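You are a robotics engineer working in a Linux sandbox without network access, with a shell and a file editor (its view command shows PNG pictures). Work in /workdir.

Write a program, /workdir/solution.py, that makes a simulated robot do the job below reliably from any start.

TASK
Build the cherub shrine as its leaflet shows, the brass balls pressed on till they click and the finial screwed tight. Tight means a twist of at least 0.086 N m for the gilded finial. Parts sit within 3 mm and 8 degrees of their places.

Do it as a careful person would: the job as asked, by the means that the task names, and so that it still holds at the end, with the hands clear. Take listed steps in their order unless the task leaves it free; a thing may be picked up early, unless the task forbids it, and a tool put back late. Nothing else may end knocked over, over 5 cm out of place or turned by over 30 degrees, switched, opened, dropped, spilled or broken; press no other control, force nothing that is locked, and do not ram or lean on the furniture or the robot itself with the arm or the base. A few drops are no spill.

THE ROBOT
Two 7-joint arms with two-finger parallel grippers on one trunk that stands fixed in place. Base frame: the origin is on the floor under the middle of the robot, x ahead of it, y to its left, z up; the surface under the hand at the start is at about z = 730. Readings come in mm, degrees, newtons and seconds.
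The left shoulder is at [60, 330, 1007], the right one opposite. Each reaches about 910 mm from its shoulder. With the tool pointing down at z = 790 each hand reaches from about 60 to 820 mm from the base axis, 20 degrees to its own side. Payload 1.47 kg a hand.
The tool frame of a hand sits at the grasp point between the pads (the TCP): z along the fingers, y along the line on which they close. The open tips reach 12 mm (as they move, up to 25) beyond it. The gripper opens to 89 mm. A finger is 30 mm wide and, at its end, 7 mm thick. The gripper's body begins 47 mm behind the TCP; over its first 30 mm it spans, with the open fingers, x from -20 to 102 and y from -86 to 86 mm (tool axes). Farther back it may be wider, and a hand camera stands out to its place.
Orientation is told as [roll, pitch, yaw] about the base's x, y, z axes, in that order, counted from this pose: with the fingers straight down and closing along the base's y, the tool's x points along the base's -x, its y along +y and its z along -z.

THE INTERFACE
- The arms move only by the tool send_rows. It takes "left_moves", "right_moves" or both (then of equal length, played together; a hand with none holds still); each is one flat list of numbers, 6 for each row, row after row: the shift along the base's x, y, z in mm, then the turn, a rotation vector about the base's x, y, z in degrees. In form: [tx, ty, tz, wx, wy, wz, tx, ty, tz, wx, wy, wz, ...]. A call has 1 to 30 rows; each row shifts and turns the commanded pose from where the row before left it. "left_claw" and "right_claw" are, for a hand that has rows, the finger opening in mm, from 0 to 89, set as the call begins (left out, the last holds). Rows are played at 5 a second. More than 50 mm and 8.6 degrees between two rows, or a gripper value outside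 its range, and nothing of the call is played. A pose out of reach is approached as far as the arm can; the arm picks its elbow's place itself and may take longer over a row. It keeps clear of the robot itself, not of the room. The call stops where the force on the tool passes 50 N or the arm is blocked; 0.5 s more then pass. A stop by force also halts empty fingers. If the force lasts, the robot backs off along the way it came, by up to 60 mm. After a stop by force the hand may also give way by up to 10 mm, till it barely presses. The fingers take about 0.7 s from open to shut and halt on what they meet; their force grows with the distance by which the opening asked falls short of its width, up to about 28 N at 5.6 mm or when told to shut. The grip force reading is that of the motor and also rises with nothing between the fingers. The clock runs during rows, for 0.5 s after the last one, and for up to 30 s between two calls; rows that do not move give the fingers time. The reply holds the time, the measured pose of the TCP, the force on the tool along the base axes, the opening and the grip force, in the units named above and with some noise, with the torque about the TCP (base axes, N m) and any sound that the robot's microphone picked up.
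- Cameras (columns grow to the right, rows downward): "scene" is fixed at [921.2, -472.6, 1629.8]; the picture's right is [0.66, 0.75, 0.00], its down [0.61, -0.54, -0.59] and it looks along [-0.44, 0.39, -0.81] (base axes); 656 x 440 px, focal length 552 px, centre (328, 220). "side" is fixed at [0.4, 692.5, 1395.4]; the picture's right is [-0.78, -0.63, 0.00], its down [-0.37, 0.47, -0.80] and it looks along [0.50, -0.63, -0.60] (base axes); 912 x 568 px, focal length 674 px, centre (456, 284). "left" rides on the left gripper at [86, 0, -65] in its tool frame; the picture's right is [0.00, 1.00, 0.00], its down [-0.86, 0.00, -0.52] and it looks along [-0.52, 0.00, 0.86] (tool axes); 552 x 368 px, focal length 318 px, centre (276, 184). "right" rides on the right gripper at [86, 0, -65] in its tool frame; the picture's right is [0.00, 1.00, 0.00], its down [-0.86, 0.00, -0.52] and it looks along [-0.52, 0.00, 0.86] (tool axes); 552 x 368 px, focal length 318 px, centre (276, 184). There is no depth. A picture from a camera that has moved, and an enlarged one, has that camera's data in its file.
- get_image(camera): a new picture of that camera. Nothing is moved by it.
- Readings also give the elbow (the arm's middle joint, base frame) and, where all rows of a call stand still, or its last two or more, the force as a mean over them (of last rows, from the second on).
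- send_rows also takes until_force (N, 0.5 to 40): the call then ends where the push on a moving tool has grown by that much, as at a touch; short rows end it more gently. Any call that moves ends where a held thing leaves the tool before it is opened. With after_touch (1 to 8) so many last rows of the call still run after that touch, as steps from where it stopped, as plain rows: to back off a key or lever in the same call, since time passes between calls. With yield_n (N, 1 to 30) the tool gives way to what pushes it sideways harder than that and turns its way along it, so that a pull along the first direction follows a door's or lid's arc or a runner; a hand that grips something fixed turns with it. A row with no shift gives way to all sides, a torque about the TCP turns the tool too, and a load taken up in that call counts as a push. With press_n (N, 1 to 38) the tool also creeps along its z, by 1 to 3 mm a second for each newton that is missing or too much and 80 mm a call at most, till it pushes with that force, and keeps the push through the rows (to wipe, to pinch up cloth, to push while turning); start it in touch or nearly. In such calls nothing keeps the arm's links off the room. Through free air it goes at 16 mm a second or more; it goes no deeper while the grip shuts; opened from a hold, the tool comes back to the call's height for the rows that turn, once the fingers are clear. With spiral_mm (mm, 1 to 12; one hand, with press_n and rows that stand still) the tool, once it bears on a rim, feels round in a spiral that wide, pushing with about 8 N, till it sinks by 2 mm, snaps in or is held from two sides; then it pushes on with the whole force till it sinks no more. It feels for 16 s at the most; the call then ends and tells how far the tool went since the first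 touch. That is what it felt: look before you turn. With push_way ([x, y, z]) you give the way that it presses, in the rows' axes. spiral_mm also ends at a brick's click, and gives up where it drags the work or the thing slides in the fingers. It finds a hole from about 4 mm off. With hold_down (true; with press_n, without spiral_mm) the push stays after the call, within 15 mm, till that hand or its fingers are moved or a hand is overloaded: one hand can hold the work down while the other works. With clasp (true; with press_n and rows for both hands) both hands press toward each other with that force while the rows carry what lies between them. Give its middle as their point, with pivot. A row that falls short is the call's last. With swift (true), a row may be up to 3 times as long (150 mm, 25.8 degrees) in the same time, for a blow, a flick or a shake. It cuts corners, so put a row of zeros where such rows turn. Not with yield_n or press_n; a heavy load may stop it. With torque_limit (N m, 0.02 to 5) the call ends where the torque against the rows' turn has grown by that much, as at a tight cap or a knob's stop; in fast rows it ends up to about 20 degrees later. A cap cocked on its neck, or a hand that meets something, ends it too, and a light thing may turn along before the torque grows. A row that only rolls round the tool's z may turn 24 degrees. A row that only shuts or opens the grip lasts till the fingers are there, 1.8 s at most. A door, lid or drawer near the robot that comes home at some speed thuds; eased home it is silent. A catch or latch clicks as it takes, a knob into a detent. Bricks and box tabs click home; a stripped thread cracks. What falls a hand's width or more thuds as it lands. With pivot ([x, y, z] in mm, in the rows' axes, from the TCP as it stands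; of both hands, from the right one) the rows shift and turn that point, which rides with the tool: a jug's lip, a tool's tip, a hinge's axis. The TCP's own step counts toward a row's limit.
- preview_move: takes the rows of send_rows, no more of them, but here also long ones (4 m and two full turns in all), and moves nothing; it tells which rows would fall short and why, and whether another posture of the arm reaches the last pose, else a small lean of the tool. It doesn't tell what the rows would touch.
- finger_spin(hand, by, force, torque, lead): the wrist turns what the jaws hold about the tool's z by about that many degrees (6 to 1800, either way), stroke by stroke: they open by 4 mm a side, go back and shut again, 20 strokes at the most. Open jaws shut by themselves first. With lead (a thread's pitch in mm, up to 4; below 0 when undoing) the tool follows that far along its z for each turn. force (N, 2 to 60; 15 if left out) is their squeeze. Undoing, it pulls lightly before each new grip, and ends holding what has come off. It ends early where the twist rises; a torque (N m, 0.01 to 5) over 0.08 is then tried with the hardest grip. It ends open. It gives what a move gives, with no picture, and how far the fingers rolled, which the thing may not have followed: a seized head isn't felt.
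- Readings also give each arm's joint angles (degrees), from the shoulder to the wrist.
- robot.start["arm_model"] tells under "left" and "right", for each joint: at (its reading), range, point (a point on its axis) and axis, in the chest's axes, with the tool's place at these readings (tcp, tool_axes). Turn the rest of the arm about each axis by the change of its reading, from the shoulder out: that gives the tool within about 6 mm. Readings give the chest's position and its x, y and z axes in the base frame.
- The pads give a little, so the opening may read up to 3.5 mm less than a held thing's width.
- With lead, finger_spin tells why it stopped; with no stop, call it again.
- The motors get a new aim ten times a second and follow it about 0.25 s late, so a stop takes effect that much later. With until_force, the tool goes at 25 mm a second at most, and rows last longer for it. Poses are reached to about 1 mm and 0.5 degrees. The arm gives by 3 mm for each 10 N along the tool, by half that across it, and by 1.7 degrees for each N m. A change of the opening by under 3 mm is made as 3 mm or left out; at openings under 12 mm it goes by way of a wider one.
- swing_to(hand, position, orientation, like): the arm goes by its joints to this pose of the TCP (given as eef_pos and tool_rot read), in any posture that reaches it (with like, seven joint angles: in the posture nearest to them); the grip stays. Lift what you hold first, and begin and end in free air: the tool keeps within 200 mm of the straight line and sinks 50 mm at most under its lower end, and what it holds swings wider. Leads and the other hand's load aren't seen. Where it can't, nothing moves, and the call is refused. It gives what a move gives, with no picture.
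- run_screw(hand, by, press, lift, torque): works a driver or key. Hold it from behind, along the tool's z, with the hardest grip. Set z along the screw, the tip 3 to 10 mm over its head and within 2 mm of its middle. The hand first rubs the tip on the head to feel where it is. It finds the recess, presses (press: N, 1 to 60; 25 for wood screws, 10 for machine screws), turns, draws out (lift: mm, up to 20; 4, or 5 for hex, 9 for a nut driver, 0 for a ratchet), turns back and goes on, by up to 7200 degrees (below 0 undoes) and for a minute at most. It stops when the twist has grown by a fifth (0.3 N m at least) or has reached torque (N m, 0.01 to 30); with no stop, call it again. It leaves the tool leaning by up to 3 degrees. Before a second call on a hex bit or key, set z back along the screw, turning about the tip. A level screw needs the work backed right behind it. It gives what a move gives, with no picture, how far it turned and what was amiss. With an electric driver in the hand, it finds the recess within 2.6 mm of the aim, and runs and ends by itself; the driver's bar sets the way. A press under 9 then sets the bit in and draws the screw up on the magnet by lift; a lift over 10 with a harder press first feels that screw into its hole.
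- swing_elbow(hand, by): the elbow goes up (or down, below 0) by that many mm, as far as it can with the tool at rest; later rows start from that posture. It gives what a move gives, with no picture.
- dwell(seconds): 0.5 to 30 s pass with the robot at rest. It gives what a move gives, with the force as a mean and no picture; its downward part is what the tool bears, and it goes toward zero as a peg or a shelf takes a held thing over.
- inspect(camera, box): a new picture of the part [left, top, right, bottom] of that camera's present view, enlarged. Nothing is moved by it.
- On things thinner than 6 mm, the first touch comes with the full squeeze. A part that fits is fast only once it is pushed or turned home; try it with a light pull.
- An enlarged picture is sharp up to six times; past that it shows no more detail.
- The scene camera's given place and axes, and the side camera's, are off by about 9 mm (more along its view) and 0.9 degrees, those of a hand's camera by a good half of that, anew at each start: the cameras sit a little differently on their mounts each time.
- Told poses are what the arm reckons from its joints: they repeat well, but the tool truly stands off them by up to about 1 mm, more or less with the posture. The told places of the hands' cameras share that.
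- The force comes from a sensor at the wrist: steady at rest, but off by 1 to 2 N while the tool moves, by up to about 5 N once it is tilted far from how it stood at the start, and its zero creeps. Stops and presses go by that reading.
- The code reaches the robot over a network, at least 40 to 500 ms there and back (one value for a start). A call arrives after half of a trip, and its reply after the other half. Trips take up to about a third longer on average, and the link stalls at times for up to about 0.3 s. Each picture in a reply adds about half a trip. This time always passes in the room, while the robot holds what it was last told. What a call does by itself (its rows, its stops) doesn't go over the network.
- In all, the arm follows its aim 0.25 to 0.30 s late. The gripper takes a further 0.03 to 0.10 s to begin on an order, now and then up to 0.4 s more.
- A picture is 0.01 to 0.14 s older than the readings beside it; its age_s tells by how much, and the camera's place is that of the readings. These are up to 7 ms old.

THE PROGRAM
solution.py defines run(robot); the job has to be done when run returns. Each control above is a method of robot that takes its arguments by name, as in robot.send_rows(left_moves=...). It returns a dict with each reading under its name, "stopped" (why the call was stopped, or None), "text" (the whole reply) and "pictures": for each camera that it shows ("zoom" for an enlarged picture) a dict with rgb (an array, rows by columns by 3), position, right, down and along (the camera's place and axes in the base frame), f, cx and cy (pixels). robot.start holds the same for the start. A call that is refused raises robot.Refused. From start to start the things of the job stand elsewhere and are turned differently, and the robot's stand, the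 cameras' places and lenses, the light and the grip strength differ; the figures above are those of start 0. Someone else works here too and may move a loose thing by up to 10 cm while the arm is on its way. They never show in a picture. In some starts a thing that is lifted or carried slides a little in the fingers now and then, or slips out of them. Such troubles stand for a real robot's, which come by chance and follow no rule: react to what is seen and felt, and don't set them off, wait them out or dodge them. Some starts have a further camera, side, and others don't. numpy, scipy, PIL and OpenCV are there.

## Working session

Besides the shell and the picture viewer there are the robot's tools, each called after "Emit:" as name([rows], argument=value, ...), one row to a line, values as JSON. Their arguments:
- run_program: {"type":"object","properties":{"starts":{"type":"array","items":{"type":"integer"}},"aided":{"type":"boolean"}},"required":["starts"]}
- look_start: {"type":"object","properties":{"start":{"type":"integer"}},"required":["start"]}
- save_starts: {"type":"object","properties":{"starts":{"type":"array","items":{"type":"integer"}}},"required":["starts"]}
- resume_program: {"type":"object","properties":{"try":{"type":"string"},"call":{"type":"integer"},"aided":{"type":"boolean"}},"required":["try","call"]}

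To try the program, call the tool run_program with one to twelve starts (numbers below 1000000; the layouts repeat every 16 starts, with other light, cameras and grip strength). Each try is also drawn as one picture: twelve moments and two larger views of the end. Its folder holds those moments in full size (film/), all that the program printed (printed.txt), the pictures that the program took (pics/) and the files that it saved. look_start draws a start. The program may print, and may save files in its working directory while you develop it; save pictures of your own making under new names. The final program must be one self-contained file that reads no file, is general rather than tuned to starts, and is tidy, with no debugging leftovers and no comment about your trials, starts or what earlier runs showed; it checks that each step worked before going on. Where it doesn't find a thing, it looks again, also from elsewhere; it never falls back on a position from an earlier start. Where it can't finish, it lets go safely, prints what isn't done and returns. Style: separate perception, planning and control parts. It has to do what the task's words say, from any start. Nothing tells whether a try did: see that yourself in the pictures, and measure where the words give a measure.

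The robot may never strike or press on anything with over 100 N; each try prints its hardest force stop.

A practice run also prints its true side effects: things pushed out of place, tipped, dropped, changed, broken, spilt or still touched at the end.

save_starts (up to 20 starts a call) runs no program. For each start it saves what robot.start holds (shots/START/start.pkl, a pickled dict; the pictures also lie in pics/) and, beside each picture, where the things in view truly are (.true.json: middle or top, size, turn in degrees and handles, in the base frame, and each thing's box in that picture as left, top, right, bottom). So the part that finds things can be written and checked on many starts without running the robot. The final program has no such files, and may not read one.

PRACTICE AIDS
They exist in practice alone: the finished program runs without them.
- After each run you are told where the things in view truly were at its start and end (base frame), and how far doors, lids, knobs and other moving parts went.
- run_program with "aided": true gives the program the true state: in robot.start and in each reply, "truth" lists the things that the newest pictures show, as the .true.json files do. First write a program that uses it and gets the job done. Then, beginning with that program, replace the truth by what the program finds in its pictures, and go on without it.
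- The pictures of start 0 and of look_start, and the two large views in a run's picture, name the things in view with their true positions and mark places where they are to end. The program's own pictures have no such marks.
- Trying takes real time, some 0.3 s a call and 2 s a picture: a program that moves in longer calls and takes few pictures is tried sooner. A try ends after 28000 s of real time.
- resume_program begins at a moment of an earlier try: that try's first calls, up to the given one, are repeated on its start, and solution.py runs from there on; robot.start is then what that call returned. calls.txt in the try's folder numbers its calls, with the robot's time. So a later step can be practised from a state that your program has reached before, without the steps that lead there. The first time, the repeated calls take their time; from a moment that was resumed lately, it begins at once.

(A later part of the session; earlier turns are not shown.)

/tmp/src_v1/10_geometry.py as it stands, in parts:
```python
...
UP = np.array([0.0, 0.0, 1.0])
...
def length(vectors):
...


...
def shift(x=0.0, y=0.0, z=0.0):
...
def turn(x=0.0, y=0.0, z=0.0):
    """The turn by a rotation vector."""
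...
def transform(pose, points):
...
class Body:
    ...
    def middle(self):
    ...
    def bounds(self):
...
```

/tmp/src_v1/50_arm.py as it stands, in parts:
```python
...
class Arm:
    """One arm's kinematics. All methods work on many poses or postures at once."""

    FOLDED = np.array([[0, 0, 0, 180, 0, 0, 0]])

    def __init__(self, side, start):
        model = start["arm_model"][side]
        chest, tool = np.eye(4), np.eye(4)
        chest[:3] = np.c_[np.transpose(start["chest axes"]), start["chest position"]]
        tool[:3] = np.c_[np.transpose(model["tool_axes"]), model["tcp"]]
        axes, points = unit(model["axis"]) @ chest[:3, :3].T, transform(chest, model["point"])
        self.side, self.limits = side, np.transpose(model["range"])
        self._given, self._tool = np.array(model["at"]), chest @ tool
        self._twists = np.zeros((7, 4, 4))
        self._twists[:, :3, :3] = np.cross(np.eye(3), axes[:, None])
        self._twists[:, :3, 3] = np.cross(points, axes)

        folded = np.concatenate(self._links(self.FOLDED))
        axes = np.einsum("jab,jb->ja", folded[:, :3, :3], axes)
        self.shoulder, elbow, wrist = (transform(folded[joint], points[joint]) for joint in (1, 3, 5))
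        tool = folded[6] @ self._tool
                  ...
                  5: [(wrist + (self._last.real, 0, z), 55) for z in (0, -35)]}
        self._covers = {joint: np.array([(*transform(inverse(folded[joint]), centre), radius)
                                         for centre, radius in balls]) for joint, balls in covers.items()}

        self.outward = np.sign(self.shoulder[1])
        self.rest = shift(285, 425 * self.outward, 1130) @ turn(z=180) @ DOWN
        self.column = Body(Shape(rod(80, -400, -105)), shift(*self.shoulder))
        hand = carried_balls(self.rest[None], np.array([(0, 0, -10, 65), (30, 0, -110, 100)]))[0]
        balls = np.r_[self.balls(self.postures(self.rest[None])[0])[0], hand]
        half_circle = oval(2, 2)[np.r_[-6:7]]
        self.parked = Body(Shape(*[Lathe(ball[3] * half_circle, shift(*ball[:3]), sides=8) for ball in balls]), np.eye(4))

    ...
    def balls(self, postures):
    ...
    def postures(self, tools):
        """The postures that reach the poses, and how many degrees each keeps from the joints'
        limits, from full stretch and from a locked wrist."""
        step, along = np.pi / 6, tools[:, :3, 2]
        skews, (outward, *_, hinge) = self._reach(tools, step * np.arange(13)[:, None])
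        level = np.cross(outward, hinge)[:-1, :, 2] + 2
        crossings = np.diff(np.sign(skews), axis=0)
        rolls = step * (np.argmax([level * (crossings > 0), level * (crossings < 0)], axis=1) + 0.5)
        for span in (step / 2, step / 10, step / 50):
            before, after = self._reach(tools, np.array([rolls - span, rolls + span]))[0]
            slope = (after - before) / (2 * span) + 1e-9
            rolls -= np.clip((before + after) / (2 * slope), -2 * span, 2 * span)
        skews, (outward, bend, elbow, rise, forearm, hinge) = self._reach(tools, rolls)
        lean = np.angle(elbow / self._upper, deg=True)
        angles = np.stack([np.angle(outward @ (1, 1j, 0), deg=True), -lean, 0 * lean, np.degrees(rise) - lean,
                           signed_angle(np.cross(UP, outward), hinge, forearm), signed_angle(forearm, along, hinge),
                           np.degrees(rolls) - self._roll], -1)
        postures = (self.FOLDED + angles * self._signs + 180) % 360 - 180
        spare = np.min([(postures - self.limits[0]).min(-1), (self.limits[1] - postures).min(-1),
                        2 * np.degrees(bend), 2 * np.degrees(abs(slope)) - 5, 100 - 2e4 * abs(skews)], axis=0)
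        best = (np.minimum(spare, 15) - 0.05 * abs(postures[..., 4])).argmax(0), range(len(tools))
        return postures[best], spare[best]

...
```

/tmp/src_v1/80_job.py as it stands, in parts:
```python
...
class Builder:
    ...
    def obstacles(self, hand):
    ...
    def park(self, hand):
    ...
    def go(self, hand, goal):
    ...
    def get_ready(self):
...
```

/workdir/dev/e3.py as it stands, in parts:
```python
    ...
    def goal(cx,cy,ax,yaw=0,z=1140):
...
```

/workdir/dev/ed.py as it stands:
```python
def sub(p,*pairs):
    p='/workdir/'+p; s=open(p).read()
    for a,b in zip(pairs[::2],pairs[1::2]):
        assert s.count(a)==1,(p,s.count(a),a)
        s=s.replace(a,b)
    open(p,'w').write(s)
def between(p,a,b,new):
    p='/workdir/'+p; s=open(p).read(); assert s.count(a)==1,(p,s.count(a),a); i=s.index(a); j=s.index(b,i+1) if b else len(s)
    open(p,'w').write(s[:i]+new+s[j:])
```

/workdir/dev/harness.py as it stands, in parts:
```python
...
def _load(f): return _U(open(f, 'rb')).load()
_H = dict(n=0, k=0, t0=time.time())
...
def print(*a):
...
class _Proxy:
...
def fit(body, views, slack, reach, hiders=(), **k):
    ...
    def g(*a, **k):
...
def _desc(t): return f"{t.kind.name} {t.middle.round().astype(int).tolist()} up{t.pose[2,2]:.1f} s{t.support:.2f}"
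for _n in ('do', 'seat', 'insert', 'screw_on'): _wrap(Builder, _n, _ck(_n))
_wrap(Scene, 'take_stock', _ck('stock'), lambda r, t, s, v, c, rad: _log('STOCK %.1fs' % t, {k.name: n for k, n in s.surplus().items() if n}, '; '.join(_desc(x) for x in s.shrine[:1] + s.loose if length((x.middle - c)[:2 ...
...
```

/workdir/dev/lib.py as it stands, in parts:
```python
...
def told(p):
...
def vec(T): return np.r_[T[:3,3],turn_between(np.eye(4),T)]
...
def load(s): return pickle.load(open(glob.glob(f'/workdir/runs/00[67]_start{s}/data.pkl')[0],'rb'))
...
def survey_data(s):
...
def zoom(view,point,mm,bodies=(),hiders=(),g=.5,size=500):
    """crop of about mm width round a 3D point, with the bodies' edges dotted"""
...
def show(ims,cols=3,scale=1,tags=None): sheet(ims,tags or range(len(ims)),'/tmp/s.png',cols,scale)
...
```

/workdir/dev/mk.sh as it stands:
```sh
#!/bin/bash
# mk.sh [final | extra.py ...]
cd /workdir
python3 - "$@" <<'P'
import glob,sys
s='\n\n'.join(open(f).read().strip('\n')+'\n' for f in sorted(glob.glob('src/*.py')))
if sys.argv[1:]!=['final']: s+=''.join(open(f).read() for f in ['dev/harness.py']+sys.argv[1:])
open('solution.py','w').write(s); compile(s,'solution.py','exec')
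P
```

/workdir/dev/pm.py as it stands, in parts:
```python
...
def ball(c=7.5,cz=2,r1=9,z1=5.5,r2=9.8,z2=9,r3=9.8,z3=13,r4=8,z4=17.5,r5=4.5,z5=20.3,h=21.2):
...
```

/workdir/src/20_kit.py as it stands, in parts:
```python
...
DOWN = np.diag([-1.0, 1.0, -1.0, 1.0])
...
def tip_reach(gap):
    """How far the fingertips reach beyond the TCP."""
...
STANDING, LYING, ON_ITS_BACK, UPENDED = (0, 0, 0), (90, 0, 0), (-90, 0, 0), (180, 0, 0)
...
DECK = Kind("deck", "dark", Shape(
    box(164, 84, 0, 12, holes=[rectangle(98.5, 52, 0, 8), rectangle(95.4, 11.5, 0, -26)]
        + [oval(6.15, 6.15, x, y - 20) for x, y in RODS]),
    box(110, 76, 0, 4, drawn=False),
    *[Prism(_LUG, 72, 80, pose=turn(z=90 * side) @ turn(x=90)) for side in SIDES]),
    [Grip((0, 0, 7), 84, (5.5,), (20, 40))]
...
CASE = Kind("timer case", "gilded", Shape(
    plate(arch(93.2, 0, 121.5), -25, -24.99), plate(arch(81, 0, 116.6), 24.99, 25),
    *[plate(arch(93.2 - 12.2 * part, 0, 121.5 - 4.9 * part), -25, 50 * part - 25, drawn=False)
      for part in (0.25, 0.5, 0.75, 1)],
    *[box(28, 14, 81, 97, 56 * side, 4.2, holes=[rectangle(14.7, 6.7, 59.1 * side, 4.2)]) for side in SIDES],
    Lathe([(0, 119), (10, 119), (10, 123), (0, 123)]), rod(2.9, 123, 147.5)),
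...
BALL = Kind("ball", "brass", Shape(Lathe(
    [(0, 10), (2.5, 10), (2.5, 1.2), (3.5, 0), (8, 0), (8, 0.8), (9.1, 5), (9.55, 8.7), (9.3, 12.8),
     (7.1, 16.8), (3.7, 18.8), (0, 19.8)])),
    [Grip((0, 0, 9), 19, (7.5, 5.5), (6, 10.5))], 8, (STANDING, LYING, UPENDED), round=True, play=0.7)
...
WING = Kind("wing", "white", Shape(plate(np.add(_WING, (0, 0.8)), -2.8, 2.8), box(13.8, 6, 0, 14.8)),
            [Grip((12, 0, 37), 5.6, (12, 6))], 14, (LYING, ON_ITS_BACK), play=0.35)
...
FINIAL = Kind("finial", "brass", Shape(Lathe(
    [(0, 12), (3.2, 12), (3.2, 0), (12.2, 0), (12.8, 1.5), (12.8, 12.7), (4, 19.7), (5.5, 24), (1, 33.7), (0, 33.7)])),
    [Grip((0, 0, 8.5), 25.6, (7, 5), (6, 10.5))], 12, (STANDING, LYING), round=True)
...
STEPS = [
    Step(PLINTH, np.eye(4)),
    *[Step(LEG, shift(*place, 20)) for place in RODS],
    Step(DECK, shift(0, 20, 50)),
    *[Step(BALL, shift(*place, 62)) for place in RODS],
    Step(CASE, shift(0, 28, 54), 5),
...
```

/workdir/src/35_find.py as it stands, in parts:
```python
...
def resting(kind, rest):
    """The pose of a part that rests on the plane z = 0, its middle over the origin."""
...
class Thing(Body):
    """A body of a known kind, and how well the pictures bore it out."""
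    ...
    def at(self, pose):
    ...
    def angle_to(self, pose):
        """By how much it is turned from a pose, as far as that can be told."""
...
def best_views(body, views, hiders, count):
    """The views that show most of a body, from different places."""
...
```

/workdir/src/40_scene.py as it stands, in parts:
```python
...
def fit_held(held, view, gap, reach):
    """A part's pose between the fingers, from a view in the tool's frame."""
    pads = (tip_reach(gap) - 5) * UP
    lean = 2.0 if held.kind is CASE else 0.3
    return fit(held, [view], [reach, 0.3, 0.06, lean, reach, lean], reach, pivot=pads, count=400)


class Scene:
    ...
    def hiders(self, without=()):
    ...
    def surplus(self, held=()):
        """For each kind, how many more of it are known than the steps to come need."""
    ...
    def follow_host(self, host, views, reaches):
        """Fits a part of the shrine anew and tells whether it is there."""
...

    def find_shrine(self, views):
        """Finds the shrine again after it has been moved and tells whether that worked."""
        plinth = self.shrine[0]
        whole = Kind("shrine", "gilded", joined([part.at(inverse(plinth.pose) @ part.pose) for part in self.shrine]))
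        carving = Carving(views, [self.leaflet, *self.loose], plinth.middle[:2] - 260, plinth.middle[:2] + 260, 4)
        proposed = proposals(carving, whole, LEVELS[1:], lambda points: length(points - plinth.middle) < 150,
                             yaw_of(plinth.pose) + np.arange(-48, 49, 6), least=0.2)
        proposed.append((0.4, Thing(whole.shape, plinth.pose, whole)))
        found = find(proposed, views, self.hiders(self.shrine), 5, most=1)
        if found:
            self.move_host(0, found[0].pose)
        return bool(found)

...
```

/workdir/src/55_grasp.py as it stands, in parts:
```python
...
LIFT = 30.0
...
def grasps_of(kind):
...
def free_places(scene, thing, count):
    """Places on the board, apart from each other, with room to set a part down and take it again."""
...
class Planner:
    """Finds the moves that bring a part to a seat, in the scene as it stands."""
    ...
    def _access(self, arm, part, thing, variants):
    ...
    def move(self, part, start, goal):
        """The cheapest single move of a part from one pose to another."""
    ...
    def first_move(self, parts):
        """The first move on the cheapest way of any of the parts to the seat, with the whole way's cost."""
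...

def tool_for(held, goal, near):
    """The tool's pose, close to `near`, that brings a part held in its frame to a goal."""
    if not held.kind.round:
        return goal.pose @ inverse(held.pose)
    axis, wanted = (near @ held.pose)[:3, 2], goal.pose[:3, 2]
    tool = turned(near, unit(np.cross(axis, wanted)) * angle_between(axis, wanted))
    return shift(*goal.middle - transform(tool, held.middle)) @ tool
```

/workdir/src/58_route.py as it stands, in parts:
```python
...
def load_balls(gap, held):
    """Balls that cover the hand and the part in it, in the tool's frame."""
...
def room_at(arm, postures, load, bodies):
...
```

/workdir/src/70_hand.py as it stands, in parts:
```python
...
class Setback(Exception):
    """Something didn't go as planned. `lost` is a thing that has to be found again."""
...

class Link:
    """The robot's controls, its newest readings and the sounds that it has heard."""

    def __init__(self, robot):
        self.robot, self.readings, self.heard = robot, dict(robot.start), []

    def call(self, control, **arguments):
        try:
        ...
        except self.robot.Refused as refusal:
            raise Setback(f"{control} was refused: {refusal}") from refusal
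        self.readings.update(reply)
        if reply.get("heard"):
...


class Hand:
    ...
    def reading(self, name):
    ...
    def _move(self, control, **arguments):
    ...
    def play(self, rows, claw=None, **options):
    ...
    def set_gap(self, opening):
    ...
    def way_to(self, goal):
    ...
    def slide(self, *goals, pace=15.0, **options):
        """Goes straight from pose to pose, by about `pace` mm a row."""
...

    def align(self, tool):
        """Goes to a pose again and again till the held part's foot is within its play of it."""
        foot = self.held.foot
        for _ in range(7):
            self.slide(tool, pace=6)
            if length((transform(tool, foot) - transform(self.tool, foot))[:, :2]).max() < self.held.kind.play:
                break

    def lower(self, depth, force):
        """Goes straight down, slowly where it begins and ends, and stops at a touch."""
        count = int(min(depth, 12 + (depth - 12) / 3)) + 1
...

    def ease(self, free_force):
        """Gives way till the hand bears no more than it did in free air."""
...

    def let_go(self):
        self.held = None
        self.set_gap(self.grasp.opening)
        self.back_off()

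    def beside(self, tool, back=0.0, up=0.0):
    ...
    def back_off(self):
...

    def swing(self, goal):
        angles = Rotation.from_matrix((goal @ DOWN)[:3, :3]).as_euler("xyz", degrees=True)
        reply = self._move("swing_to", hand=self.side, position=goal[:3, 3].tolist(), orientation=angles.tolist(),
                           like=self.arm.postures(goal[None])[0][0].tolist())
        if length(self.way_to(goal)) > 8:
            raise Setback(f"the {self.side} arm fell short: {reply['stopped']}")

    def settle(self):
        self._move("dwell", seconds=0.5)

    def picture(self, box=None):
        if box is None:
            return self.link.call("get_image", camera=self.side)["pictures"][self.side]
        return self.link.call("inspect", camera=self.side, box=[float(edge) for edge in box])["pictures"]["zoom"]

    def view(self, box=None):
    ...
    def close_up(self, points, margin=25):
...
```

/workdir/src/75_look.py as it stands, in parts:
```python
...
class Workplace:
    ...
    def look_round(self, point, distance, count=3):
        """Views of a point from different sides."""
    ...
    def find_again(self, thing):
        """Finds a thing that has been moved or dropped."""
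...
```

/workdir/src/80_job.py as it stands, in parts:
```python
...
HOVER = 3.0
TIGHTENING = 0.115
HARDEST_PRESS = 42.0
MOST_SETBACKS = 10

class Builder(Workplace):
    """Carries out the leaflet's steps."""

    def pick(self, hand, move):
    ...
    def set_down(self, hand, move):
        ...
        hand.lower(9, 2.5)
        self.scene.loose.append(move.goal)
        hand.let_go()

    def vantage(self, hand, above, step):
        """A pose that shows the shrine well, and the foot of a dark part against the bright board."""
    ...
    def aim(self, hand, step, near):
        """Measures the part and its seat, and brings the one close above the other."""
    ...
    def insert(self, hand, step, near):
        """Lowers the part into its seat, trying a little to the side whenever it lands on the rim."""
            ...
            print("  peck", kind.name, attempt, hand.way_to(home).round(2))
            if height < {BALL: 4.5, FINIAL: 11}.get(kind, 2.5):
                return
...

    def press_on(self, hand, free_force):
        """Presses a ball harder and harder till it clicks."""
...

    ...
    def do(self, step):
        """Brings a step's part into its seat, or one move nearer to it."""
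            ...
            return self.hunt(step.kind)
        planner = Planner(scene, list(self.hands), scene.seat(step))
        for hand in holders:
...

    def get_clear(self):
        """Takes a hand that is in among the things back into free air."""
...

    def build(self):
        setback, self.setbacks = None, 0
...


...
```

View /tmp/s.png

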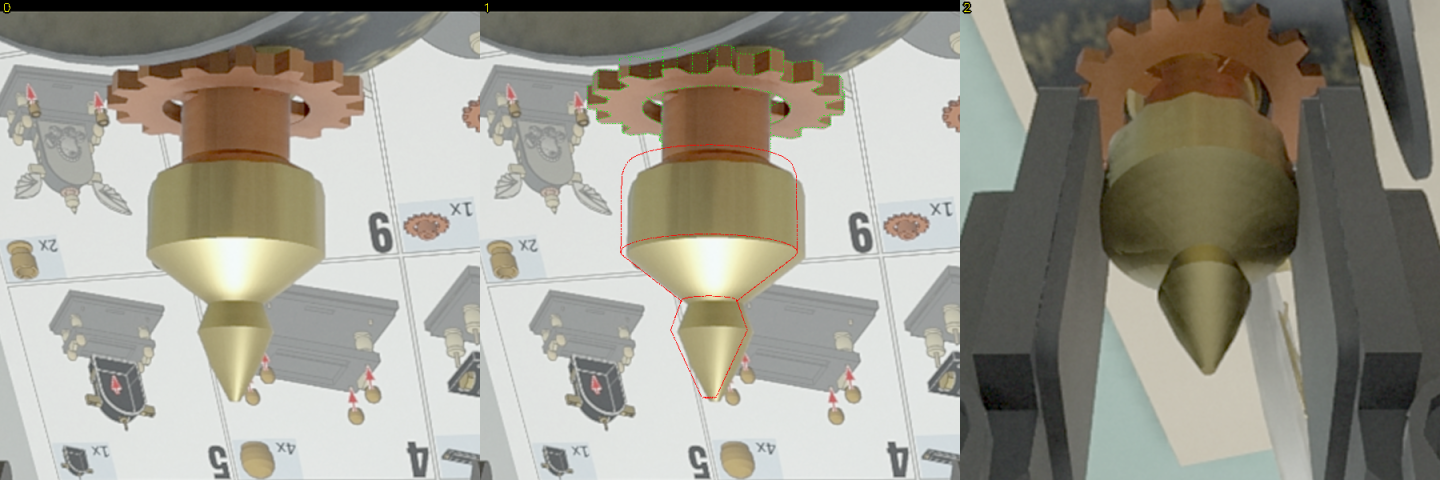

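```bash
cd /workdir; cat > /tmp/x.py <<'E'
from ed import *
sub('src/50_arm.py',
'''        balls = np.r_[self.balls(self.postures(self.rest[None])[0])[0], hand]
''','''        balls = np.r_[self.balls(self.postures(self.rest[None])[0])[0], hand, [(*self.shoulder, 130)]]
''',
'''    """One arm's kinematics. All methods work on many poses or postures at once."""
''','''    """One arm's kinematics. All methods work on many poses or postures at once.

    `refused` are postures that the robot would not take.
    """
''',
'''        self.side, self.limits = side, np.transpose(model["range"])
''','''        self.side, self.limits, self.refused = side, np.transpose(model["range"]), []
''',
'''        best = (np.minimum(spare, 15)''','''        for refused in self.refused:
            spare[length((postures - refused) * (1, 1, 1, 0.7, 0.3, 0.3, 0.1)) < 6] = 0
        best = (np.minimum(spare, 15)''')
sub('src/40_scene.py','lean = 2.0 if held.kind is CASE else 0.3','lean = 2.5 if held.kind is CASE or held.kind is DECK and gap < 40 else 0.3')
between('src/70_hand.py','    def align(','    def lower(','''    def align(self, tool):
        """Edges toward a pose till the held part's foot is within its play of it."""
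        foot = self.held.foot
        self.slide(tool, pace=6)
        for _ in range(7):
            if length((transform(tool, foot) - transform(self.tool, foot))[:, :2]).max() < self.held.kind.play:
                break
            self.play([0.6 * self.way_to(tool)])

''')
sub('src/70_hand.py','''    def ease(''','''    def push_down(self, force):
        """Presses down till a force is reached and rises again at once."""
        self.play([[0, 0, -1.6, 0, 0, 0]] * 27 + [[0, 0, 8, 0, 0, 0]] * 3, until_force=force, after_touch=3)

    def ease(''',
'''        self.set_gap(self.grasp.opening)
        self.back_off()
''','''        self.set_gap(self.grasp.opening)
''')
between('src/70_hand.py','    def swing(','    def settle(','''    def swing(self, goal):
        """Goes to a pose by the joints."""
        angles = Rotation.from_matrix((goal @ DOWN)[:3, :3]).as_euler("xyz", degrees=True)
        posture = self.arm.postures(goal[None])[0][0]
        try:
            reply = self._move("swing_to", hand=self.side, position=goal[:3, 3].tolist(),
                               orientation=angles.tolist(), like=posture.tolist())
        except Refusal:
            if length((goal - self.arm.rest)[:3, 3]) > 150:
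                self.arm.refused.append(posture)
            raise
        if length(self.way_to(goal)) > 8:
            raise Setback(f"the {self.side} arm fell short: {reply['stopped']}")

''')
sub('src/70_hand.py','''class Link:''','''class Refusal(Setback):
    """The robot would not do what it was told."""


class Link:''','raise Setback(f"{control} was refused','raise Refusal(f"{control} was refused')
between('src/80_job.py','    def press_on(','    def do(','''    def press_on(self, hand, ball):
        """Presses a ball down with the shut fingertips, harder each time, and tells whether it has clicked."""
        tool = hand.tool
        touching = shift(*ball.middle - transform(tool, (tip_reach(0) + 9) * UP)) @ tool
        hand.slide(tool @ shift(z=-20), shift(z=5) @ touching, pace=8)
        hand.set_gap(0)
        for force in PRESSES:
            hand.push_down(force)
            if any(CLICK in sound for sound in hand.link.heard):
                return True
        return False

    def screw_on(self, hand):
        """Spins the finial down and tells whether it has come tight."""
        for _ in range(5):
            reply = hand.link.call("finger_spin", hand=hand.side, by=1440, torque=TIGHTENING, lead=1)
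            if "torque asked for" in (reply["stopped"] or ""):
                return True
        return False

    def check_seat(self, hand, step):
        """Looks at a part that has been let go in its seat, from all round if in doubt, and gives it as it sits."""
        scene, seat = self.scene, self.scene.seat(step)
        part = scene.glance_at(step, hand.close_up(seat.corners))
        if part:
            return part
        views = self.look_round(seat.middle, 190 + 1.5 * seat.shape.radius)
        for host in sorted({0, step.host}):
            scene.follow_host(host, views, (1, 4))
        part, seat = scene.examine(step, views), scene.seat(step)
        if part.support < 0.3:
            raise Setback(f"the {step.kind.name} isn't in its seat", seat)
        if length(part.middle - seat.middle) > 3 or part.angle_to(seat.pose) > 7:
            scene.loose.append(part)
            raise Setback(f"the {step.kind.name} sits askew")
        return part

    def seat(self, hand, step, near):
        """Puts the part in the hand into its seat, makes it fast and adds it to the shrine."""
        self.aim(hand, step, near)
        free_force = hand.reading("force")
        hand.link.heard.clear()
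        self.insert(hand, step, near)
        hand.ease(free_force)
        part, fast = hand.part, True
        if step.kind is FINIAL:
            hand.held = None
            fast = self.screw_on(hand)
        hand.let_go()
        if step.kind is BALL:
            fast = self.press_on(hand, part)
        hand.back_off()
        part = self.check_seat(hand, step)
        if not fast:
            self.scene.loose.append(part)
            raise Setback(f"the {step.kind.name} hasn't come fast")
        self.scene.shrine.append(part)

    def put_aside(self, hand):
        """Sets the part in the hand down on a free place, as it is held, and gives it."""
        part = hand.part
        base = np.r_[part.middle[:2], part.bounds[0][2]]
        tools = np.array([shift(*place - base + LIFT * UP) @ hand.tool for place in free_places(self.scene, part, 8)])
        postures, spare = hand.arm.postures(tools.reshape(-1, 4, 4))
        room = room_at(hand.arm, postures, load_balls(hand.gap, hand.held), self.obstacles(hand))
        usable = tools[(spare > 8) & (room > 15)]
        if not len(usable):
            raise Setback(f"there is no room to put the {part.kind.name} down")
        self.go(hand, usable[0])
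        hand.lower(LIFT + 5, 2.5)
        part = hand.part
        hand.let_go()
        hand.back_off()
        return part

''')
sub('src/80_job.py','''        self.scene.loose.append(move.goal)
        hand.let_go()
''','''        self.scene.loose.append(move.goal)
        hand.let_go()
        hand.back_off()
''','''TIGHTENING = 0.115
HARDEST_PRESS = 42.0
''','''PRESSES = (25, 37, 40)
CLICK = "snap"
TIGHTENING = 0.11
''','''if height < {BALL: 4.5, FINIAL: 11}.get(kind, 2.5):''','''if height < {BALL: 5, FINIAL: 10.5}.get(kind, 0.35 * kind.engagement):''')
between('src/80_job.py','    def build(',None,'''    def recover(self, setback):
        """Gets ready to go on after a setback. A part that keeps giving trouble is put down and looked at anew."""
        self.get_clear()
        if setback.lost:
            self.find_again(setback.lost)
        for hand in self.hands.values():
            if hand.held and STANDING in hand.held.kind.rests and self.setbacks % 3 == 0:
                self.find_again(self.put_aside(hand))

    def build(self):
        setback, self.setbacks = None, 0
        while (done := len(self.scene.shrine)) < len(STEPS):
            try:
                if setback:
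                    self.recover(setback)
                setback = None
                self.do(STEPS[done])
            except Setback as trouble:
                print(f"Step {done}: {trouble}.")
                setback, self.setbacks = trouble, self.setbacks + 1
                if self.setbacks > MOST_SETBACKS:
                    return
            if len(self.scene.shrine) > done:
                self.setbacks = 0

    def finish(self):
        """Empties the hands and takes them away."""
        self.get_clear()
        for hand in self.hands.values():
            if hand.held:
                self.put_aside(hand)
        for hand in self.hands.values():
            self.park(hand)


def run(robot):
    builder = Builder(robot)
    try:
        builder.get_ready()
        builder.build()
        builder.finish()
    except Setback as trouble:
        print(f"Stopped: {trouble}.")
    missing = STEPS[len(builder.scene.shrine) if builder.scene else 0:]
    print("Not done: " + ", ".join(step.kind.name for step in missing) if missing else "The shrine is built.")
''')
sub('src/40_scene.py','''    def find_shrine(''','''    def glance_at(self, step, view):
        """A step's part as it sits, if one view leaves no doubt that it is in its seat."""
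        seat = self.seat(step)
        result = fit(seat, [view], [1, 1, 0, 0, 0, 1], 1.5, self.hiders())
        part = seat.at(result.pose)
        return part if result.support > 0.45 and length(part.middle - seat.middle) < 2 else None

    def examine(self, step, views):
        """A step's part as views from several sides show it, in its seat or stuck above it."""
        seat = self.seat(step)
        fits = [fit(seat.at(shift(z=share * step.kind.engagement) @ seat.pose), views, [reach] * 6, reach, self.hiders())
                for share, reach in ((0, 1.5), (0, 4), (0.5, 4), (1, 4))]
        best = max(fits, key=lambda result: result.support + 0.04 * (result is fits[0]))
        return replace(seat, pose=best.pose, support=best.support)

    def find_shrine(''')
E
cd dev; python3 - < /tmp/x.py; cat t_plan.py; ls; sed -i "s/for _n in ('do', 'seat', 'insert', 'screw_on')/for _n in ('do', 'seat', 'insert', 'screw_on', 'recover', 'check_seat')/" harness.py
```

```text
from lib import *
for s in map(int,sys.argv[1:]):
    sc=ld(f'/workdir/dev/sc{s}.pkl'); st=load(s)['start']; arms=[Arm(x,st) for x in('left','right')]; t0=time.time(); out=[]
    q={a:a.postures(a.rest[None])[0][0] for a in arms}
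    for k,n in sc.surplus().items():
        for t in sorted([t for t in sc.loose if t.kind is k],key=lambda t:t.support)[:max(n,0)]: sc.loose.remove(t)
    def go(a,T,gap,held):
        T=a.within_reach(T[None])[0]; A=(a,q[a],T,load_balls(gap,held),sc.bodies()+robot_bodies(a,arms)); r=route(*A); r is None and dump(A,f'/tmp/route{s}_{len(sc.shrine)}.pkl'); q[a]=a.postures(T[None])[0][0]
        return 'X' if r is None else str(len(r))
    while len(sc.shrine)<len(STEPS):
        step=STEPS[len(sc.shrine)]; seat=sc.seat(step); parts=[t for t in sc.loose if t.kind is step.kind]; nm=step.kind.name.split()[-1][:4]
        if not parts: out.append(nm+':none'); sc.shrine.append(seat); continue
        m=Planner(sc,arms,seat).first_move(parts)
        if np.isinf(m.cost): out.append(f'{nm}:INF({desc(m.thing)})'); sc.loose.remove(m.thing); sc.shrine.append(seat); continue
        a=m.arm; o=[x for x in arms if x is not a][0]; r=go(o,o.rest,40,None).replace('1','')
        r+='/'+go(a,m.pick@shift(z=-STANDOFF),m.grasp.opening,None); sc.loose.remove(m.thing); q[a]=a.postures(a.within_reach((shift(z=LIFT+14)@m.pick)[None]))[0][0]
        r+=go(a,shift(z=LIFT+(seat.kind.engagement if m.goal is seat else 14))@m.place,m.grasp.width,m.thing.at(inverse(m.pick)@m.thing.pose)); q[a]=a.postures(a.within_reach((m.place@shift(z=-STANDOFF))[None]))[0][0]
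        (sc.shrine if m.goal is seat else sc.loose).append(m.goal)
        if m.cost>float(os.environ.get('C',30)) or 'X' in r: out.append(f"{nm}{'' if m.goal is seat else '*'}:{a.side[0]}{m.cost:.0f} w{m.grasp.width:.0f} {angle_between(m.pick[:3,2],-UP):.0f}>{angle_between(m.place[:3,2],-UP):.0f} {r}")
    print(s,'%.0fs'%(time.time()-t0),' | '.join(out),flush=True)
C0.pkl
C1.pkl
ba.py
ba0.py
base.py
cal0.pkl
e1.py
e2.py
e3.py
e4.py
ed.py
fs.py
harness.py
lg.py
lib.py
mk.sh
mounts.pkl
pm.py
sc16.pkl
sc17.pkl
sc18.pkl
sc19.pkl
sc20.pkl
sc21.pkl
sc22.pkl
sc23.pkl
sc24.pkl
sc25.pkl
sc26.pkl
sc27.pkl
sc28.pkl
sc29.pkl
sc30.pkl
sc31.pkl
sheet.py
sv0.pkl
sv1.pkl
sv10.pkl
sv11.pkl
sv2.pkl
sv3.pkl
sv4.pkl
sv5.pkl
t_find.py
t_plan.py
t_stock.py
x1.py
```

```bash
cd /workdir; cat > /tmp/x.py <<'E'
from ed import *
between('src/80_job.py','    def screw_on(','    def put_aside(','''    def screw_on(self, hand):
        """Spins the finial down and tells whether it has come tight. If it binds early, it is started anew."""
        rolled = 0
        for _ in range(7):
            reply = hand.link.call("finger_spin", hand=hand.side, by=1440, torque=TIGHTENING, lead=1)
            rolled += reply["fingers rolled"]
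            if "torque asked for" not in (reply["stopped"] or ""):
                continue
            if rolled > LEAST_SCREWING:
                return True
            hand.link.call("finger_spin", hand=hand.side, by=-rolled - 90, lead=-1)
            rolled = 0
        return False

    def check_seat(self, hand, step):
        """Looks at a part that has been let go in its seat, from all round if in doubt, and gives it as it sits."""
        scene, seat = self.scene, self.scene.seat(step)
        if step.kind is not BALL and (part := scene.glance_at(step, hand.close_up(seat.corners))):
            return part
        views = self.look_round(seat.middle, 190 + 1.5 * seat.shape.radius)
        for host in sorted({0, step.host}):
            scene.follow_host(host, views, (1, 4))
        part, seat = scene.examine(step, views), scene.seat(step)
        if part.support < 0.3:
            raise Setback(f"the {step.kind.name} isn't in its seat", seat)
        if length(part.middle - seat.middle) > (1.8 if step.kind is BALL else 3.5) or part.angle_to(seat.pose) > 7:
            scene.loose.append(part)
            raise Setback(f"the {step.kind.name} hasn't gone home")
        return part

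    def seat(self, hand, step, near):
        """Puts the part in the hand into its seat, makes it fast if it is meant to be, and adds it to the shrine."""
        self.aim(hand, step, near)
        free_force = hand.reading("force")
        hand.link.heard.clear()
        self.insert(hand, step, near)
        hand.ease(free_force)
        part = hand.part
        tight = step.kind is FINIAL and self.screw_on(hand)
        hand.let_go()
        clicked = step.kind is BALL and self.press_on(hand, part)
        hand.back_off()
        self.scene.shrine.append(self.scene.seat(step) if tight or clicked else self.check_seat(hand, step))
        if step.kind is FINIAL and not tight:
            self.faults.append("tightening the finial")

''')
sub('src/80_job.py','TIGHTENING = 0.11\n','TIGHTENING = 0.11\nLEAST_SCREWING = 1000\n',
'''    """Carries out the leaflet's steps."""
''','''    """Carries out the leaflet's steps. `setbacks` counts those of the present step."""

    def __init__(self, robot):
        super().__init__(robot)
        self.setbacks, self.faults = 0, []
''','''        setback, self.setbacks = None, 0
        while''','''        setback = None
        while''')
between('src/80_job.py','    missing = STEPS[',None,'''    done = len(builder.scene.shrine) if builder.scene else 0
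    undone = builder.faults + [f"seating the {step.kind.name}" for step in STEPS[max(done, 1):]]
    print(f"Not done: {', '.join(undone)}." if undone else "The shrine is built.")
''')
E
cd dev; python3 - < /tmp/x.py; cd ..; dev/mk.sh; (python3 dev/t_plan.py 16 17 18 19 20 21 22 23 > /tmp/p1.txt &  python3 dev/t_plan.py 24 25 26 27 28 29 30 31 > /tmp/p2.txt; wait); cat /tmp/p1.txt /tmp/p2.txt
```

```text
16 59s leg*:r38 w21 8>62 /23 | ball*:r67 w19 6>0 /12 | ball*:r38 w19 8>59 /12 | fini*:r38 w26 19>53 /22 | meda:r32 w56 37>38 /12
17 44s fini*:l66 w26 16>15 /21 | fini*:r38 w26 23>46 /22 | cand:none
18 31s fini*:l36 w26 38>31 /11
19 55s ball*:r37 w19 7>51 /12 | ball:INF(ball [401, -147, 751] up-1.0 s0.52) | case*:l46 w84 24>60 /12 | fini*:l38 w26 15>53 /21 | cand:r36 w14 53>37 2/14 | cand:INF(candle [1030, -310, 737] up0.0 s0.40) | meda:none
20 41s leg*:l38 w21 15>55 /12 | ball*:r33 w19 22>23 /11 | wing:INF(wing [760, -170, 775] up1.0 s0.74) | fini*:l38 w26 52>16 /11 | meda:r31 w56 30>30 /23
21 36s ball*:r38 w19 7>59 /12 | case:l36 w84 52>37 /22 | fini*:l38 w26 14>53 /13
22 34s leg:none | fini*:r38 w26 24>46 /21 | meda:r32 w56 37>37 /22
23 39s fini:none | cand*:r42 w14 36>53 2/13 | meda:l40 w56 45>45 /22
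24 48s cog:l14 w16 15>15 /2X | fini*:r38 w26 8>61 /22 | cup*:l40 w22 4>59 2/22
25 31s fini:none
26 34s case:l32 w6 60>30 /12 | fini*:l37 w26 33>31 /22
27 74s leg:r34 w21 53>37 /22 | leg*:r40 w21 16>55 /22 | leg*:l41 w21 31>40 2/12 | fini*:r38 w26 26>46 /21
28 52s leg*:r38 w21 14>55 /22 | fini*:r63 w26 1>0 /23 | fini*:r38 w26 23>46 /12 | cand*:r44 w14 37>53 2/12
29 56s leg*:r38 w21 14>55 /24 | ball*:l38 w19 4>59 /21 | fini*:l36 w26 38>31 /21 | cup*:r38 w22 5>59 /12
30 33s fini*:l38 w26 21>46 /22
31 26s fini*:l36 w26 36>31 /11 | cand*:r42 w14 37>53 /23 | meda:r31 w56 37>37 /13
```

```bash
cd /workdir; cat > /tmp/x.py <<'E'
from lib import *
s=20
sc=ld(f'/workdir/dev/sc{s}.pkl'); st=load(s)['start']; arms=[Arm(x,st) for x in('left','right')]
print('board',vec(sc.board.pose),'leaflet',vec(sc.leaflet.pose),'plinth',vec(sc.shrine[0].pose))
while len(sc.shrine)<12:
    step=STEPS[len(sc.shrine)]; sc.shrine.append(sc.seat(step)); p=[t for t in sc.loose if t.kind is step.kind]; sc.loose.remove(p[0])
W=[t for t in sc.loose if t.kind is WING]; G=grasps_of(WING)
print([desc(t) for t in sc.loose])
ang=np.array([np.degrees(np.arctan2(g.tool[0,2],-g.tool[2,2])) for g in G]); flip=np.array([g.tool[1,1] for g in G])
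def rep(tag,P,part,th):
    for a in arms:
        c,_=P._access(a,part,th,equivalents)
        print(tag,a.side,[ (f,sorted(set(ang[np.isfinite(c)&(flip*f>0)].round().astype(int).tolist()))) for f in (1,-1)])
for k in (12,13):
    P=Planner(sc,arms,sc.seat(STEPS[k])); rep(f'seat{k} {P.seat.middle.round()}',P,W[0],P.seat)
for w in W: rep(desc(w),P,w,w)
E
cd dev; python3 - < /tmp/x.py
```

```text
board [640.1   -0.52 742.16  -0.    -0.    -0.18] leaflet [862.24 -11.47 731.04   0.     0.   -93.13] plinth [ 619.71  -18.27  742.09    0.     -0.   -168.84]
['medallion [690, -289, 764] up1.0 s0.72', 'wing [690, -170, 775] up1.0 s0.61', 'wing [760, -170, 775] up1.0 s0.74', 'candle [510, -193, 768] up1.0 s0.52', 'cup [549, -409, 741] up1.0 s0.63', 'candle [630, -205, 768] up1.0 s0.46', 'finial [711, 312, 755] up0.0 s0.46', 'cog [790, 90, 748] up1.0 s0.37', 'cup [798, -174, 754] up1.0 s0.67']
seat12 [543. -66. 913.] left [(1, [-60, -53, -45, -38, -30, -23, -15, -7, 0, 7, 15]), (-1, [-60, -53, -45, -38, -30, -23, -15, -7, 0, 7, 15])]
seat12 [543. -66. 913.] right [(1, [-60, -53, -45, -38, -30, -23, -15, -7, 0, 7, 15, 23]), (-1, [-60, -53, -45, -38, -30, -23, -15, -7, 0, 7, 15, 23])]
seat13 [709. -34. 913.] left [(1, [15, 23, 30, 38, 45]), (-1, [15, 23, 30, 38, 45])]
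seat13 [709. -34. 913.] right [(1, [7, 15, 23, 30, 38, 45]), (-1, [7, 15, 23, 30, 38, 45])]
wing [690, -170, 775] up1.0 s0.61 left [(1, []), (-1, [])]
wing [690, -170, 775] up1.0 s0.61 right [(1, [-53, -45, -38, -30, -23, -15, -7]), (-1, [-30, -23, -15, -7, 0, 7, 15])]
wing [760, -170, 775] up1.0 s0.74 left [(1, []), (-1, [])]
wing [760, -170, 775] up1.0 s0.74 right [(1, [-60, -53, -45, -38, -30, -23, -15, -7, 0]), (-1, [-38, -30, -23, -15, -7, 0])]
```

View /workdir/shots/4/pics/000_scene.png

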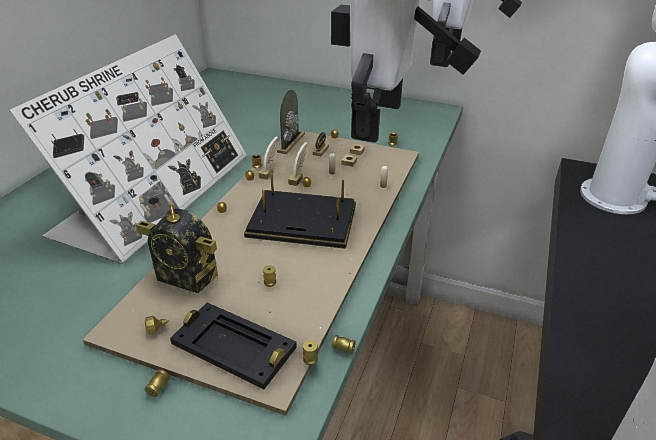

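```bash
cd /workdir; cat > /tmp/x.py <<'E'
from ed import *
sub('src/55_grasp.py','''def tool_for(''','''def one_of_pair(scene, arms, pair):
    """Of two like parts for the next two steps, the one to use first so that the other can follow."""
    first, second = (Planner(scene, arms, scene.seat(step)) for step in STEPS[len(scene.shrine):][:2])
    orders = (pair, pair[::-1])
    return min(orders, key=lambda order: first.first_move(order[:1]).cost + second.first_move(order[1:]).cost)[0]


def tool_for(''')
sub('src/80_job.py','''        planner = Planner(scene, list''','''        if step.kind is WING and len(parts) == 2 and not self.surplus()[WING]:
            parts = [one_of_pair(scene, list(self.hands), parts)]
        planner = Planner(scene, list''')
sub('dev/t_plan.py',"    m=Planner","    if step.kind is WING and len(parts)==2: parts=[one_of_pair(sc,arms,parts)]\n    m=Planner")
from lib import *
s=19
sc=ld(f'/workdir/dev/sc{s}.pkl'); st=load(s)['start']; arms=[Arm(x,st) for x in('left','right')]
print([desc(t) for t in sc.loose if length(t.middle-(401,-147,751))<110])
D,V=survey_data(s); b=min(sc.loose,key=lambda t:length(t.middle-(401,-147,751)))
vs=best_views(b,V,sc.hiders([b]),3)
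show([zoom(v,b.middle,130,size=450) for v in vs])
E
cd dev; python3 - < /tmp/x.py; python3 t_plan.py 20
```

```text
['ball [445, -64, 752] up1.0 s0.82', 'ball [401, -147, 751] up-1.0 s0.52', 'cup [481, -219, 754] up1.0 s0.55']  File "/workdir/dev/t_plan.py", line 15
    if np.isinf(m.cost): out.append(f'{nm}:INF({desc(m.thing)})'); sc.loose.remove(m.thing); sc.shrine.append(seat); continue
IndentationError: unexpected indent
```

View /tmp/s.png

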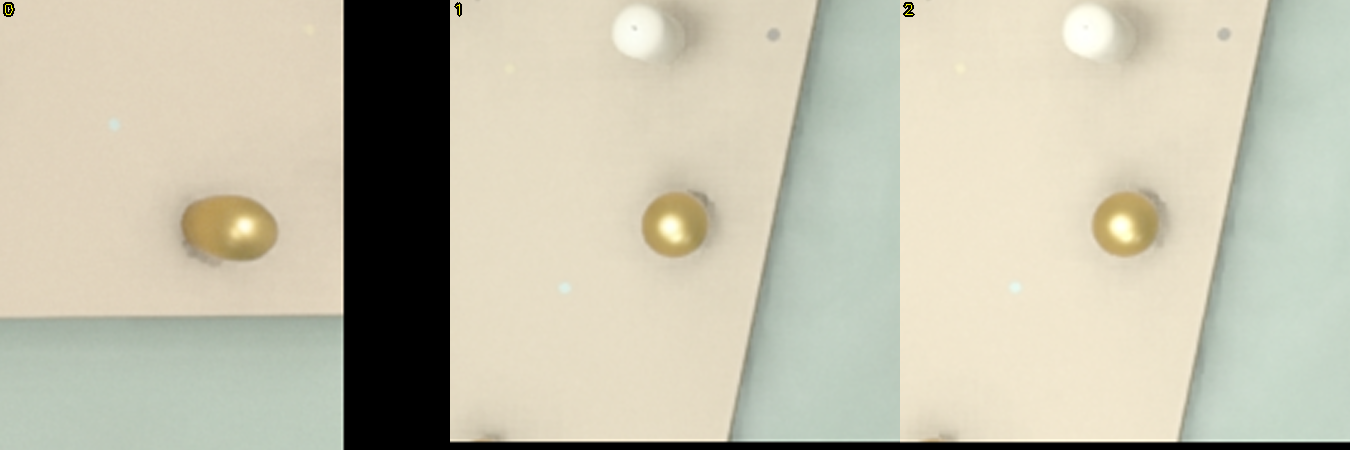

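```bash
cd /workdir; python3 - <<'E'
s=open('/workdir/dev/t_plan.py').read()
s=s.replace("parts=[one_of_pair(sc,arms,parts)]\n    m=Planner","parts=[one_of_pair(sc,arms,parts)]\n        m=Planner"); open('/workdir/dev/t_plan.py','w').write(s)
E
cat > dev/t_rest.py <<'E'
from lib import *
s=17
st=load(s)['start']; arms=[Arm(x,st) for x in('left','right')]
for k in map(int,sys.argv[1:] or (1,5,6,10,11,12,14,15,16,18,20)):
    sc=ld(f'/workdir/dev/sc{s}.pkl'); sc.loose=[]
    while len(sc.shrine)<k: sc.shrine.append(sc.seat(STEPS[len(sc.shrine)]))
    kind=STEPS[k].kind
    for rest in kind.rests:
        out=[]
        for yaw in (0,100,200):
            t=Thing(kind.shape,shift(480,280,742)@turn(z=yaw)@resting(kind,rest),kind); sc.loose=[t]
            m=Planner(sc,arms,sc.seat(STEPS[k])).first_move([t]); out.append('%.0f'%m.cost)
        print(kind.name,rest,out,flush=True)
E
(python3 dev/t_plan.py 20 & python3 dev/t_rest.py; wait)
```

```text
leg (0, 0, 0) ['0', '0', '0']
leg (90, 0, 0) ['28', '33', '28']
deck (0, 0, 0) ['10', '10', '10']
ball (0, 0, 0) ['0', '0', '0']
ball (90, 0, 0) ['38', '38', '38']
20 43s leg*:l38 w21 15>55 /12 | ball*:r33 w19 22>23 /11 | fini*:l38 w26 52>16 /11 | meda:r31 w56 30>30 /23
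ball (180, 0, 0) ['inf', 'inf', 'inf']
timer case (0, 0, 0) ['0', '0', '0']
timer case (90, 0, 0) ['44', '43', '42']
timer case (-90, 0, 0) ['29', '50', 'inf']
cherub panel (-90, 0, 0) ['inf', 'inf', 'inf']
cherub panel (90, 0, 0) ['inf', 'inf', 'inf']
wing (90, 0, 0) ['inf', 'inf', 'inf']
wing (-90, 0, 0) ['inf', 'inf', 'inf']
cog (0, 0, 0) ['0', '0', '0']
finial (0, 0, 0) ['0', '0', '0']
finial (90, 0, 0) ['38', '38', '38']
cup (0, 0, 0) ['5', '5', '5']
cup (90, 0, 0) ['41', '37', '26']
cup (180, 0, 0) ['inf', 'inf', 'inf']
candle (0, 0, 0) ['1', '1', '1']
candle (90, 0, 0) ['42', '40', '30']
medallion (90, 0, 0) ['inf', 'inf', 'inf']
medallion (-90, 0, 0) ['inf', 'inf', 'inf']
```

```bash
cd /workdir; cat > dev/x1.py <<'E'

def _resume(robot):
    b, step = _load('/workdir/runs/010_start1/ck/0184_do.pkl'); b.faults = []
    for a in b.hands: a.refused = []
    for i in range(2): b.do(STEPS[len(b.scene.shrine)])
    h = [h for h in b.hands.values() if h.side == _H['side']][0]
    h.set_gap(30); r = robot.finger_spin(hand=h.side, by=10); print([k for k in r if not k.startswith(('left', 'right'))], r['stopped'])
E
dev/mk.sh dev/x1.py
```

```text
(no output)
```

Emit:
resume_program(try="010_start1", call=184)

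```text
start 1: the program ran to its end; ended at 346 s after 34 calls; force stops 0; side effects: none; picture: runs/014_start1/film.png
truly, at the start (base frame, mm): black plinth middle [525.0, 50.0, 777.0], turned -90.0 degrees; turned leg middle [539.0, 387.0, 757.0], turned -4.0 degrees; turned leg middle [440.0, 404.0, 757.0], turned -154.0 degrees; turned leg middle [372.0, 104.0, 757.0], turned -66.0 degrees; turned leg middle [573.0, 212.0, 757.0], turned -30.0 degrees; black deck middle [446.0, 289.0, 757.0], turned 10.0 degrees; gilded timer case middle [634.0, 394.0, 816.0], turned 62.0 degrees; cherub panel middle [617.0, -250.0, 807.0], turned -90.0 degrees; resin wing middle [610.0, -122.0, 775.0], turned -90.0 degrees; candle cup middle [611.0, -346.0, 742.0], turned 98.0 degrees; little candle middle [346.0, -170.0, 766.0], turned -177.0 degrees; resin wing middle [540.0, -122.0, 775.0], turned -90.0 degrees; candle cup middle [391.0, -1.0, 753.0], turned 172.0 degrees; little candle middle [466.0, -137.0, 766.0], turned 149.0 degrees; halo cog middle [632.0, 161.0, 748.0], turned 159.0 degrees; oval medallion middle [540.0, -240.0, 764.0], turned -90.0 degrees
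truly, at the end (base frame, mm): black plinth middle [527.0, 51.0, 777.0], turned -90.0 degrees; turned leg middle [516.0, -19.0, 777.0], turned -124.0 degrees; turned leg middle [576.0, -19.0, 777.0], turned -124.0 degrees; turned leg middle [577.0, 121.0, 777.0], turned 84.0 degrees; turned leg middle [518.0, 121.0, 777.0], turned 165.0 degrees; black deck middle [546.0, 52.0, 807.0], turned -91.0 degrees; gilded timer case middle [634.0, 394.0, 816.0], turned 62.0 degrees; cherub panel middle [617.0, -250.0, 807.0], turned -90.0 degrees; resin wing middle [610.0, -122.0, 775.0], turned -90.0 degrees; candle cup middle [611.0, -346.0, 742.0], turned 98.0 degrees; little candle middle [346.0, -170.0, 766.0], turned -177.0 degrees; resin wing middle [540.0, -122.0, 775.0], turned -90.0 degrees; candle cup middle [391.0, -1.0, 753.0], turned 172.0 degrees; little candle middle [466.0, -137.0, 766.0], turned 149.0 degrees; halo cog middle [632.0, 161.0, 748.0], turned 159.0 degrees; oval medallion middle [540.0, -240.0, 764.0], turned -90.0 degrees
34            ~~~~~~~~~^^^^^^^^^^^^^^^^^^^^^^^^
  File "solution.py", line 2166, in g
    t = time.process_time(); r = f(*a, **k)
                                 ~^^^^^^^^^
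  File "solution.py", line 1983, in seat
    self.scene.shrine.append(self.scene.seat(step) if tight or clicked else self.check_seat(hand, step))
                                                                            ~~~~~~~~~~~~~~~^^^^^^^^^^^^
  File "solution.py", line 2166, in g
    t = time.process_time(); r = f(*a, **k)
                                 ~^^^^^^^^^
  File "solution.py", line 1968, in check_seat
    raise Setback(f"the {step.kind.name} hasn't gone home")
<run_path>.Setback: the ball hasn't gone home

calls 34 robot s 346.0 real 128 cpu 2
```

```bash
cd /workdir; python3 dev/lg.py 1 18 75 -w 200
```

```text
18 t311/373 l rows {until_force: 7 moves: 13x[0 0 -12.4 0 0 0]} -> [576.5 121 834.7] [0.3 -3.9 150.4] F[0 -0.2 1.6] g18.9 T[0.06 0.02 0] stopped in row 13 (left hand): TOUCH
>> peck ball 0 [-0.89 0.34 -3.29 0.12 -0.38 -0.42]
19 t312/377 l rows {moves: 2x0 claw: 30} -> [576.5 120.9 834.7] [0.3 -3.9 150.4] F[0.1 -0.5 0.7] g29.4
20 t314/378 l rows {moves: 4x[1.3 -0.6 20.2 0 0 0]} -> [577.4 120.6 854.8] [0.3 -3.9 150.4] F[0.1 -0.6 0.7] g29.4
21 t315/379 l rows {moves: 2x0 claw: 0} -> [577.4 120.5 854.6] [0.3 -3.9 150.4] F[-0.2 -0.6 0.9] g0.0
22 t320/398 l rows {until_force: 25 after_touch: 3 moves: 30x[0 0 -19.2 0 0 0]} -> [577.5 121 872.4] [0.3 -3.5 150.4] F[0 -0.4 0.6] g0 a touch in row 15; it went on from row 28
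23 t328/419 l rows {until_force: 37 after_touch: 3 moves: 30x[0 0 -19.2 0 0 0]} -> [577.6 120.7 853.3] [0.3 -3.5 150.4] F[-0.3 -1 0.6] g0.0
24 t334/441 l rows {until_force: 40 after_touch: 3 moves: 30x[0 0 -19.2 0 0 0]} -> [581 119.2 871.9] [0.2 -3 150.4] F[-0.4 -0.5 0.8] g0 a touch in row 19; it went on from row 28
25 t336/442 l rows {moves: 6x[3.3 -1.6 69.9 0 0 0]} -> [584.3 118.1 941.5] [0.2 -3 150.4] F[0.4 -0.5 0.4] g0.0
CK 25 check_seat ball
26 t338/445 l swing_to -> [540 141.7 922.2] [-0.2 31 150] F[0.3 -0.7 0.9] g0.0
29 t341/448 l swing_to -> [575.7 162.7 921.6] [21 8.2 -172.5] F[-0.3 -0.8 0.8] g0.0
32 t345/451 l swing_to -> [581.8 99.5 926.5] [-7.6 2 147.6] F[0.2 -0.4 0.6] g0.0
 FIT 0034_009_follow_host_plinth sup 0.77 ext 4898 moved [ 0.29 0.11 0 0 0 -0.18]
 FIT 0034_010_follow_host_plinth sup 0.77 ext 4898 moved [ 0.3 0.12 0 0 0 -0.18]
 FIT 0034_011_examine_ball sup 0.68 ext 204 moved [ 0.23 -0.24 1.85 -0.58 1.65 -0.05]
 FIT 0034_012_examine_ball sup 0.66 ext 210 moved [ 0.28 -0.26 2.05 -0.83 2.59 -0.59]
 FIT 0034_013_examine_ball sup 0.67 ext 208 moved [ 0.29 -0.25 -1.94 -0.96 2.82 0.94]
 FIT 0034_014_examine_ball sup 0.68 ext 211 moved [ 0.3 -0.24 -5.88 -0.94 2.75 0.84]
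```

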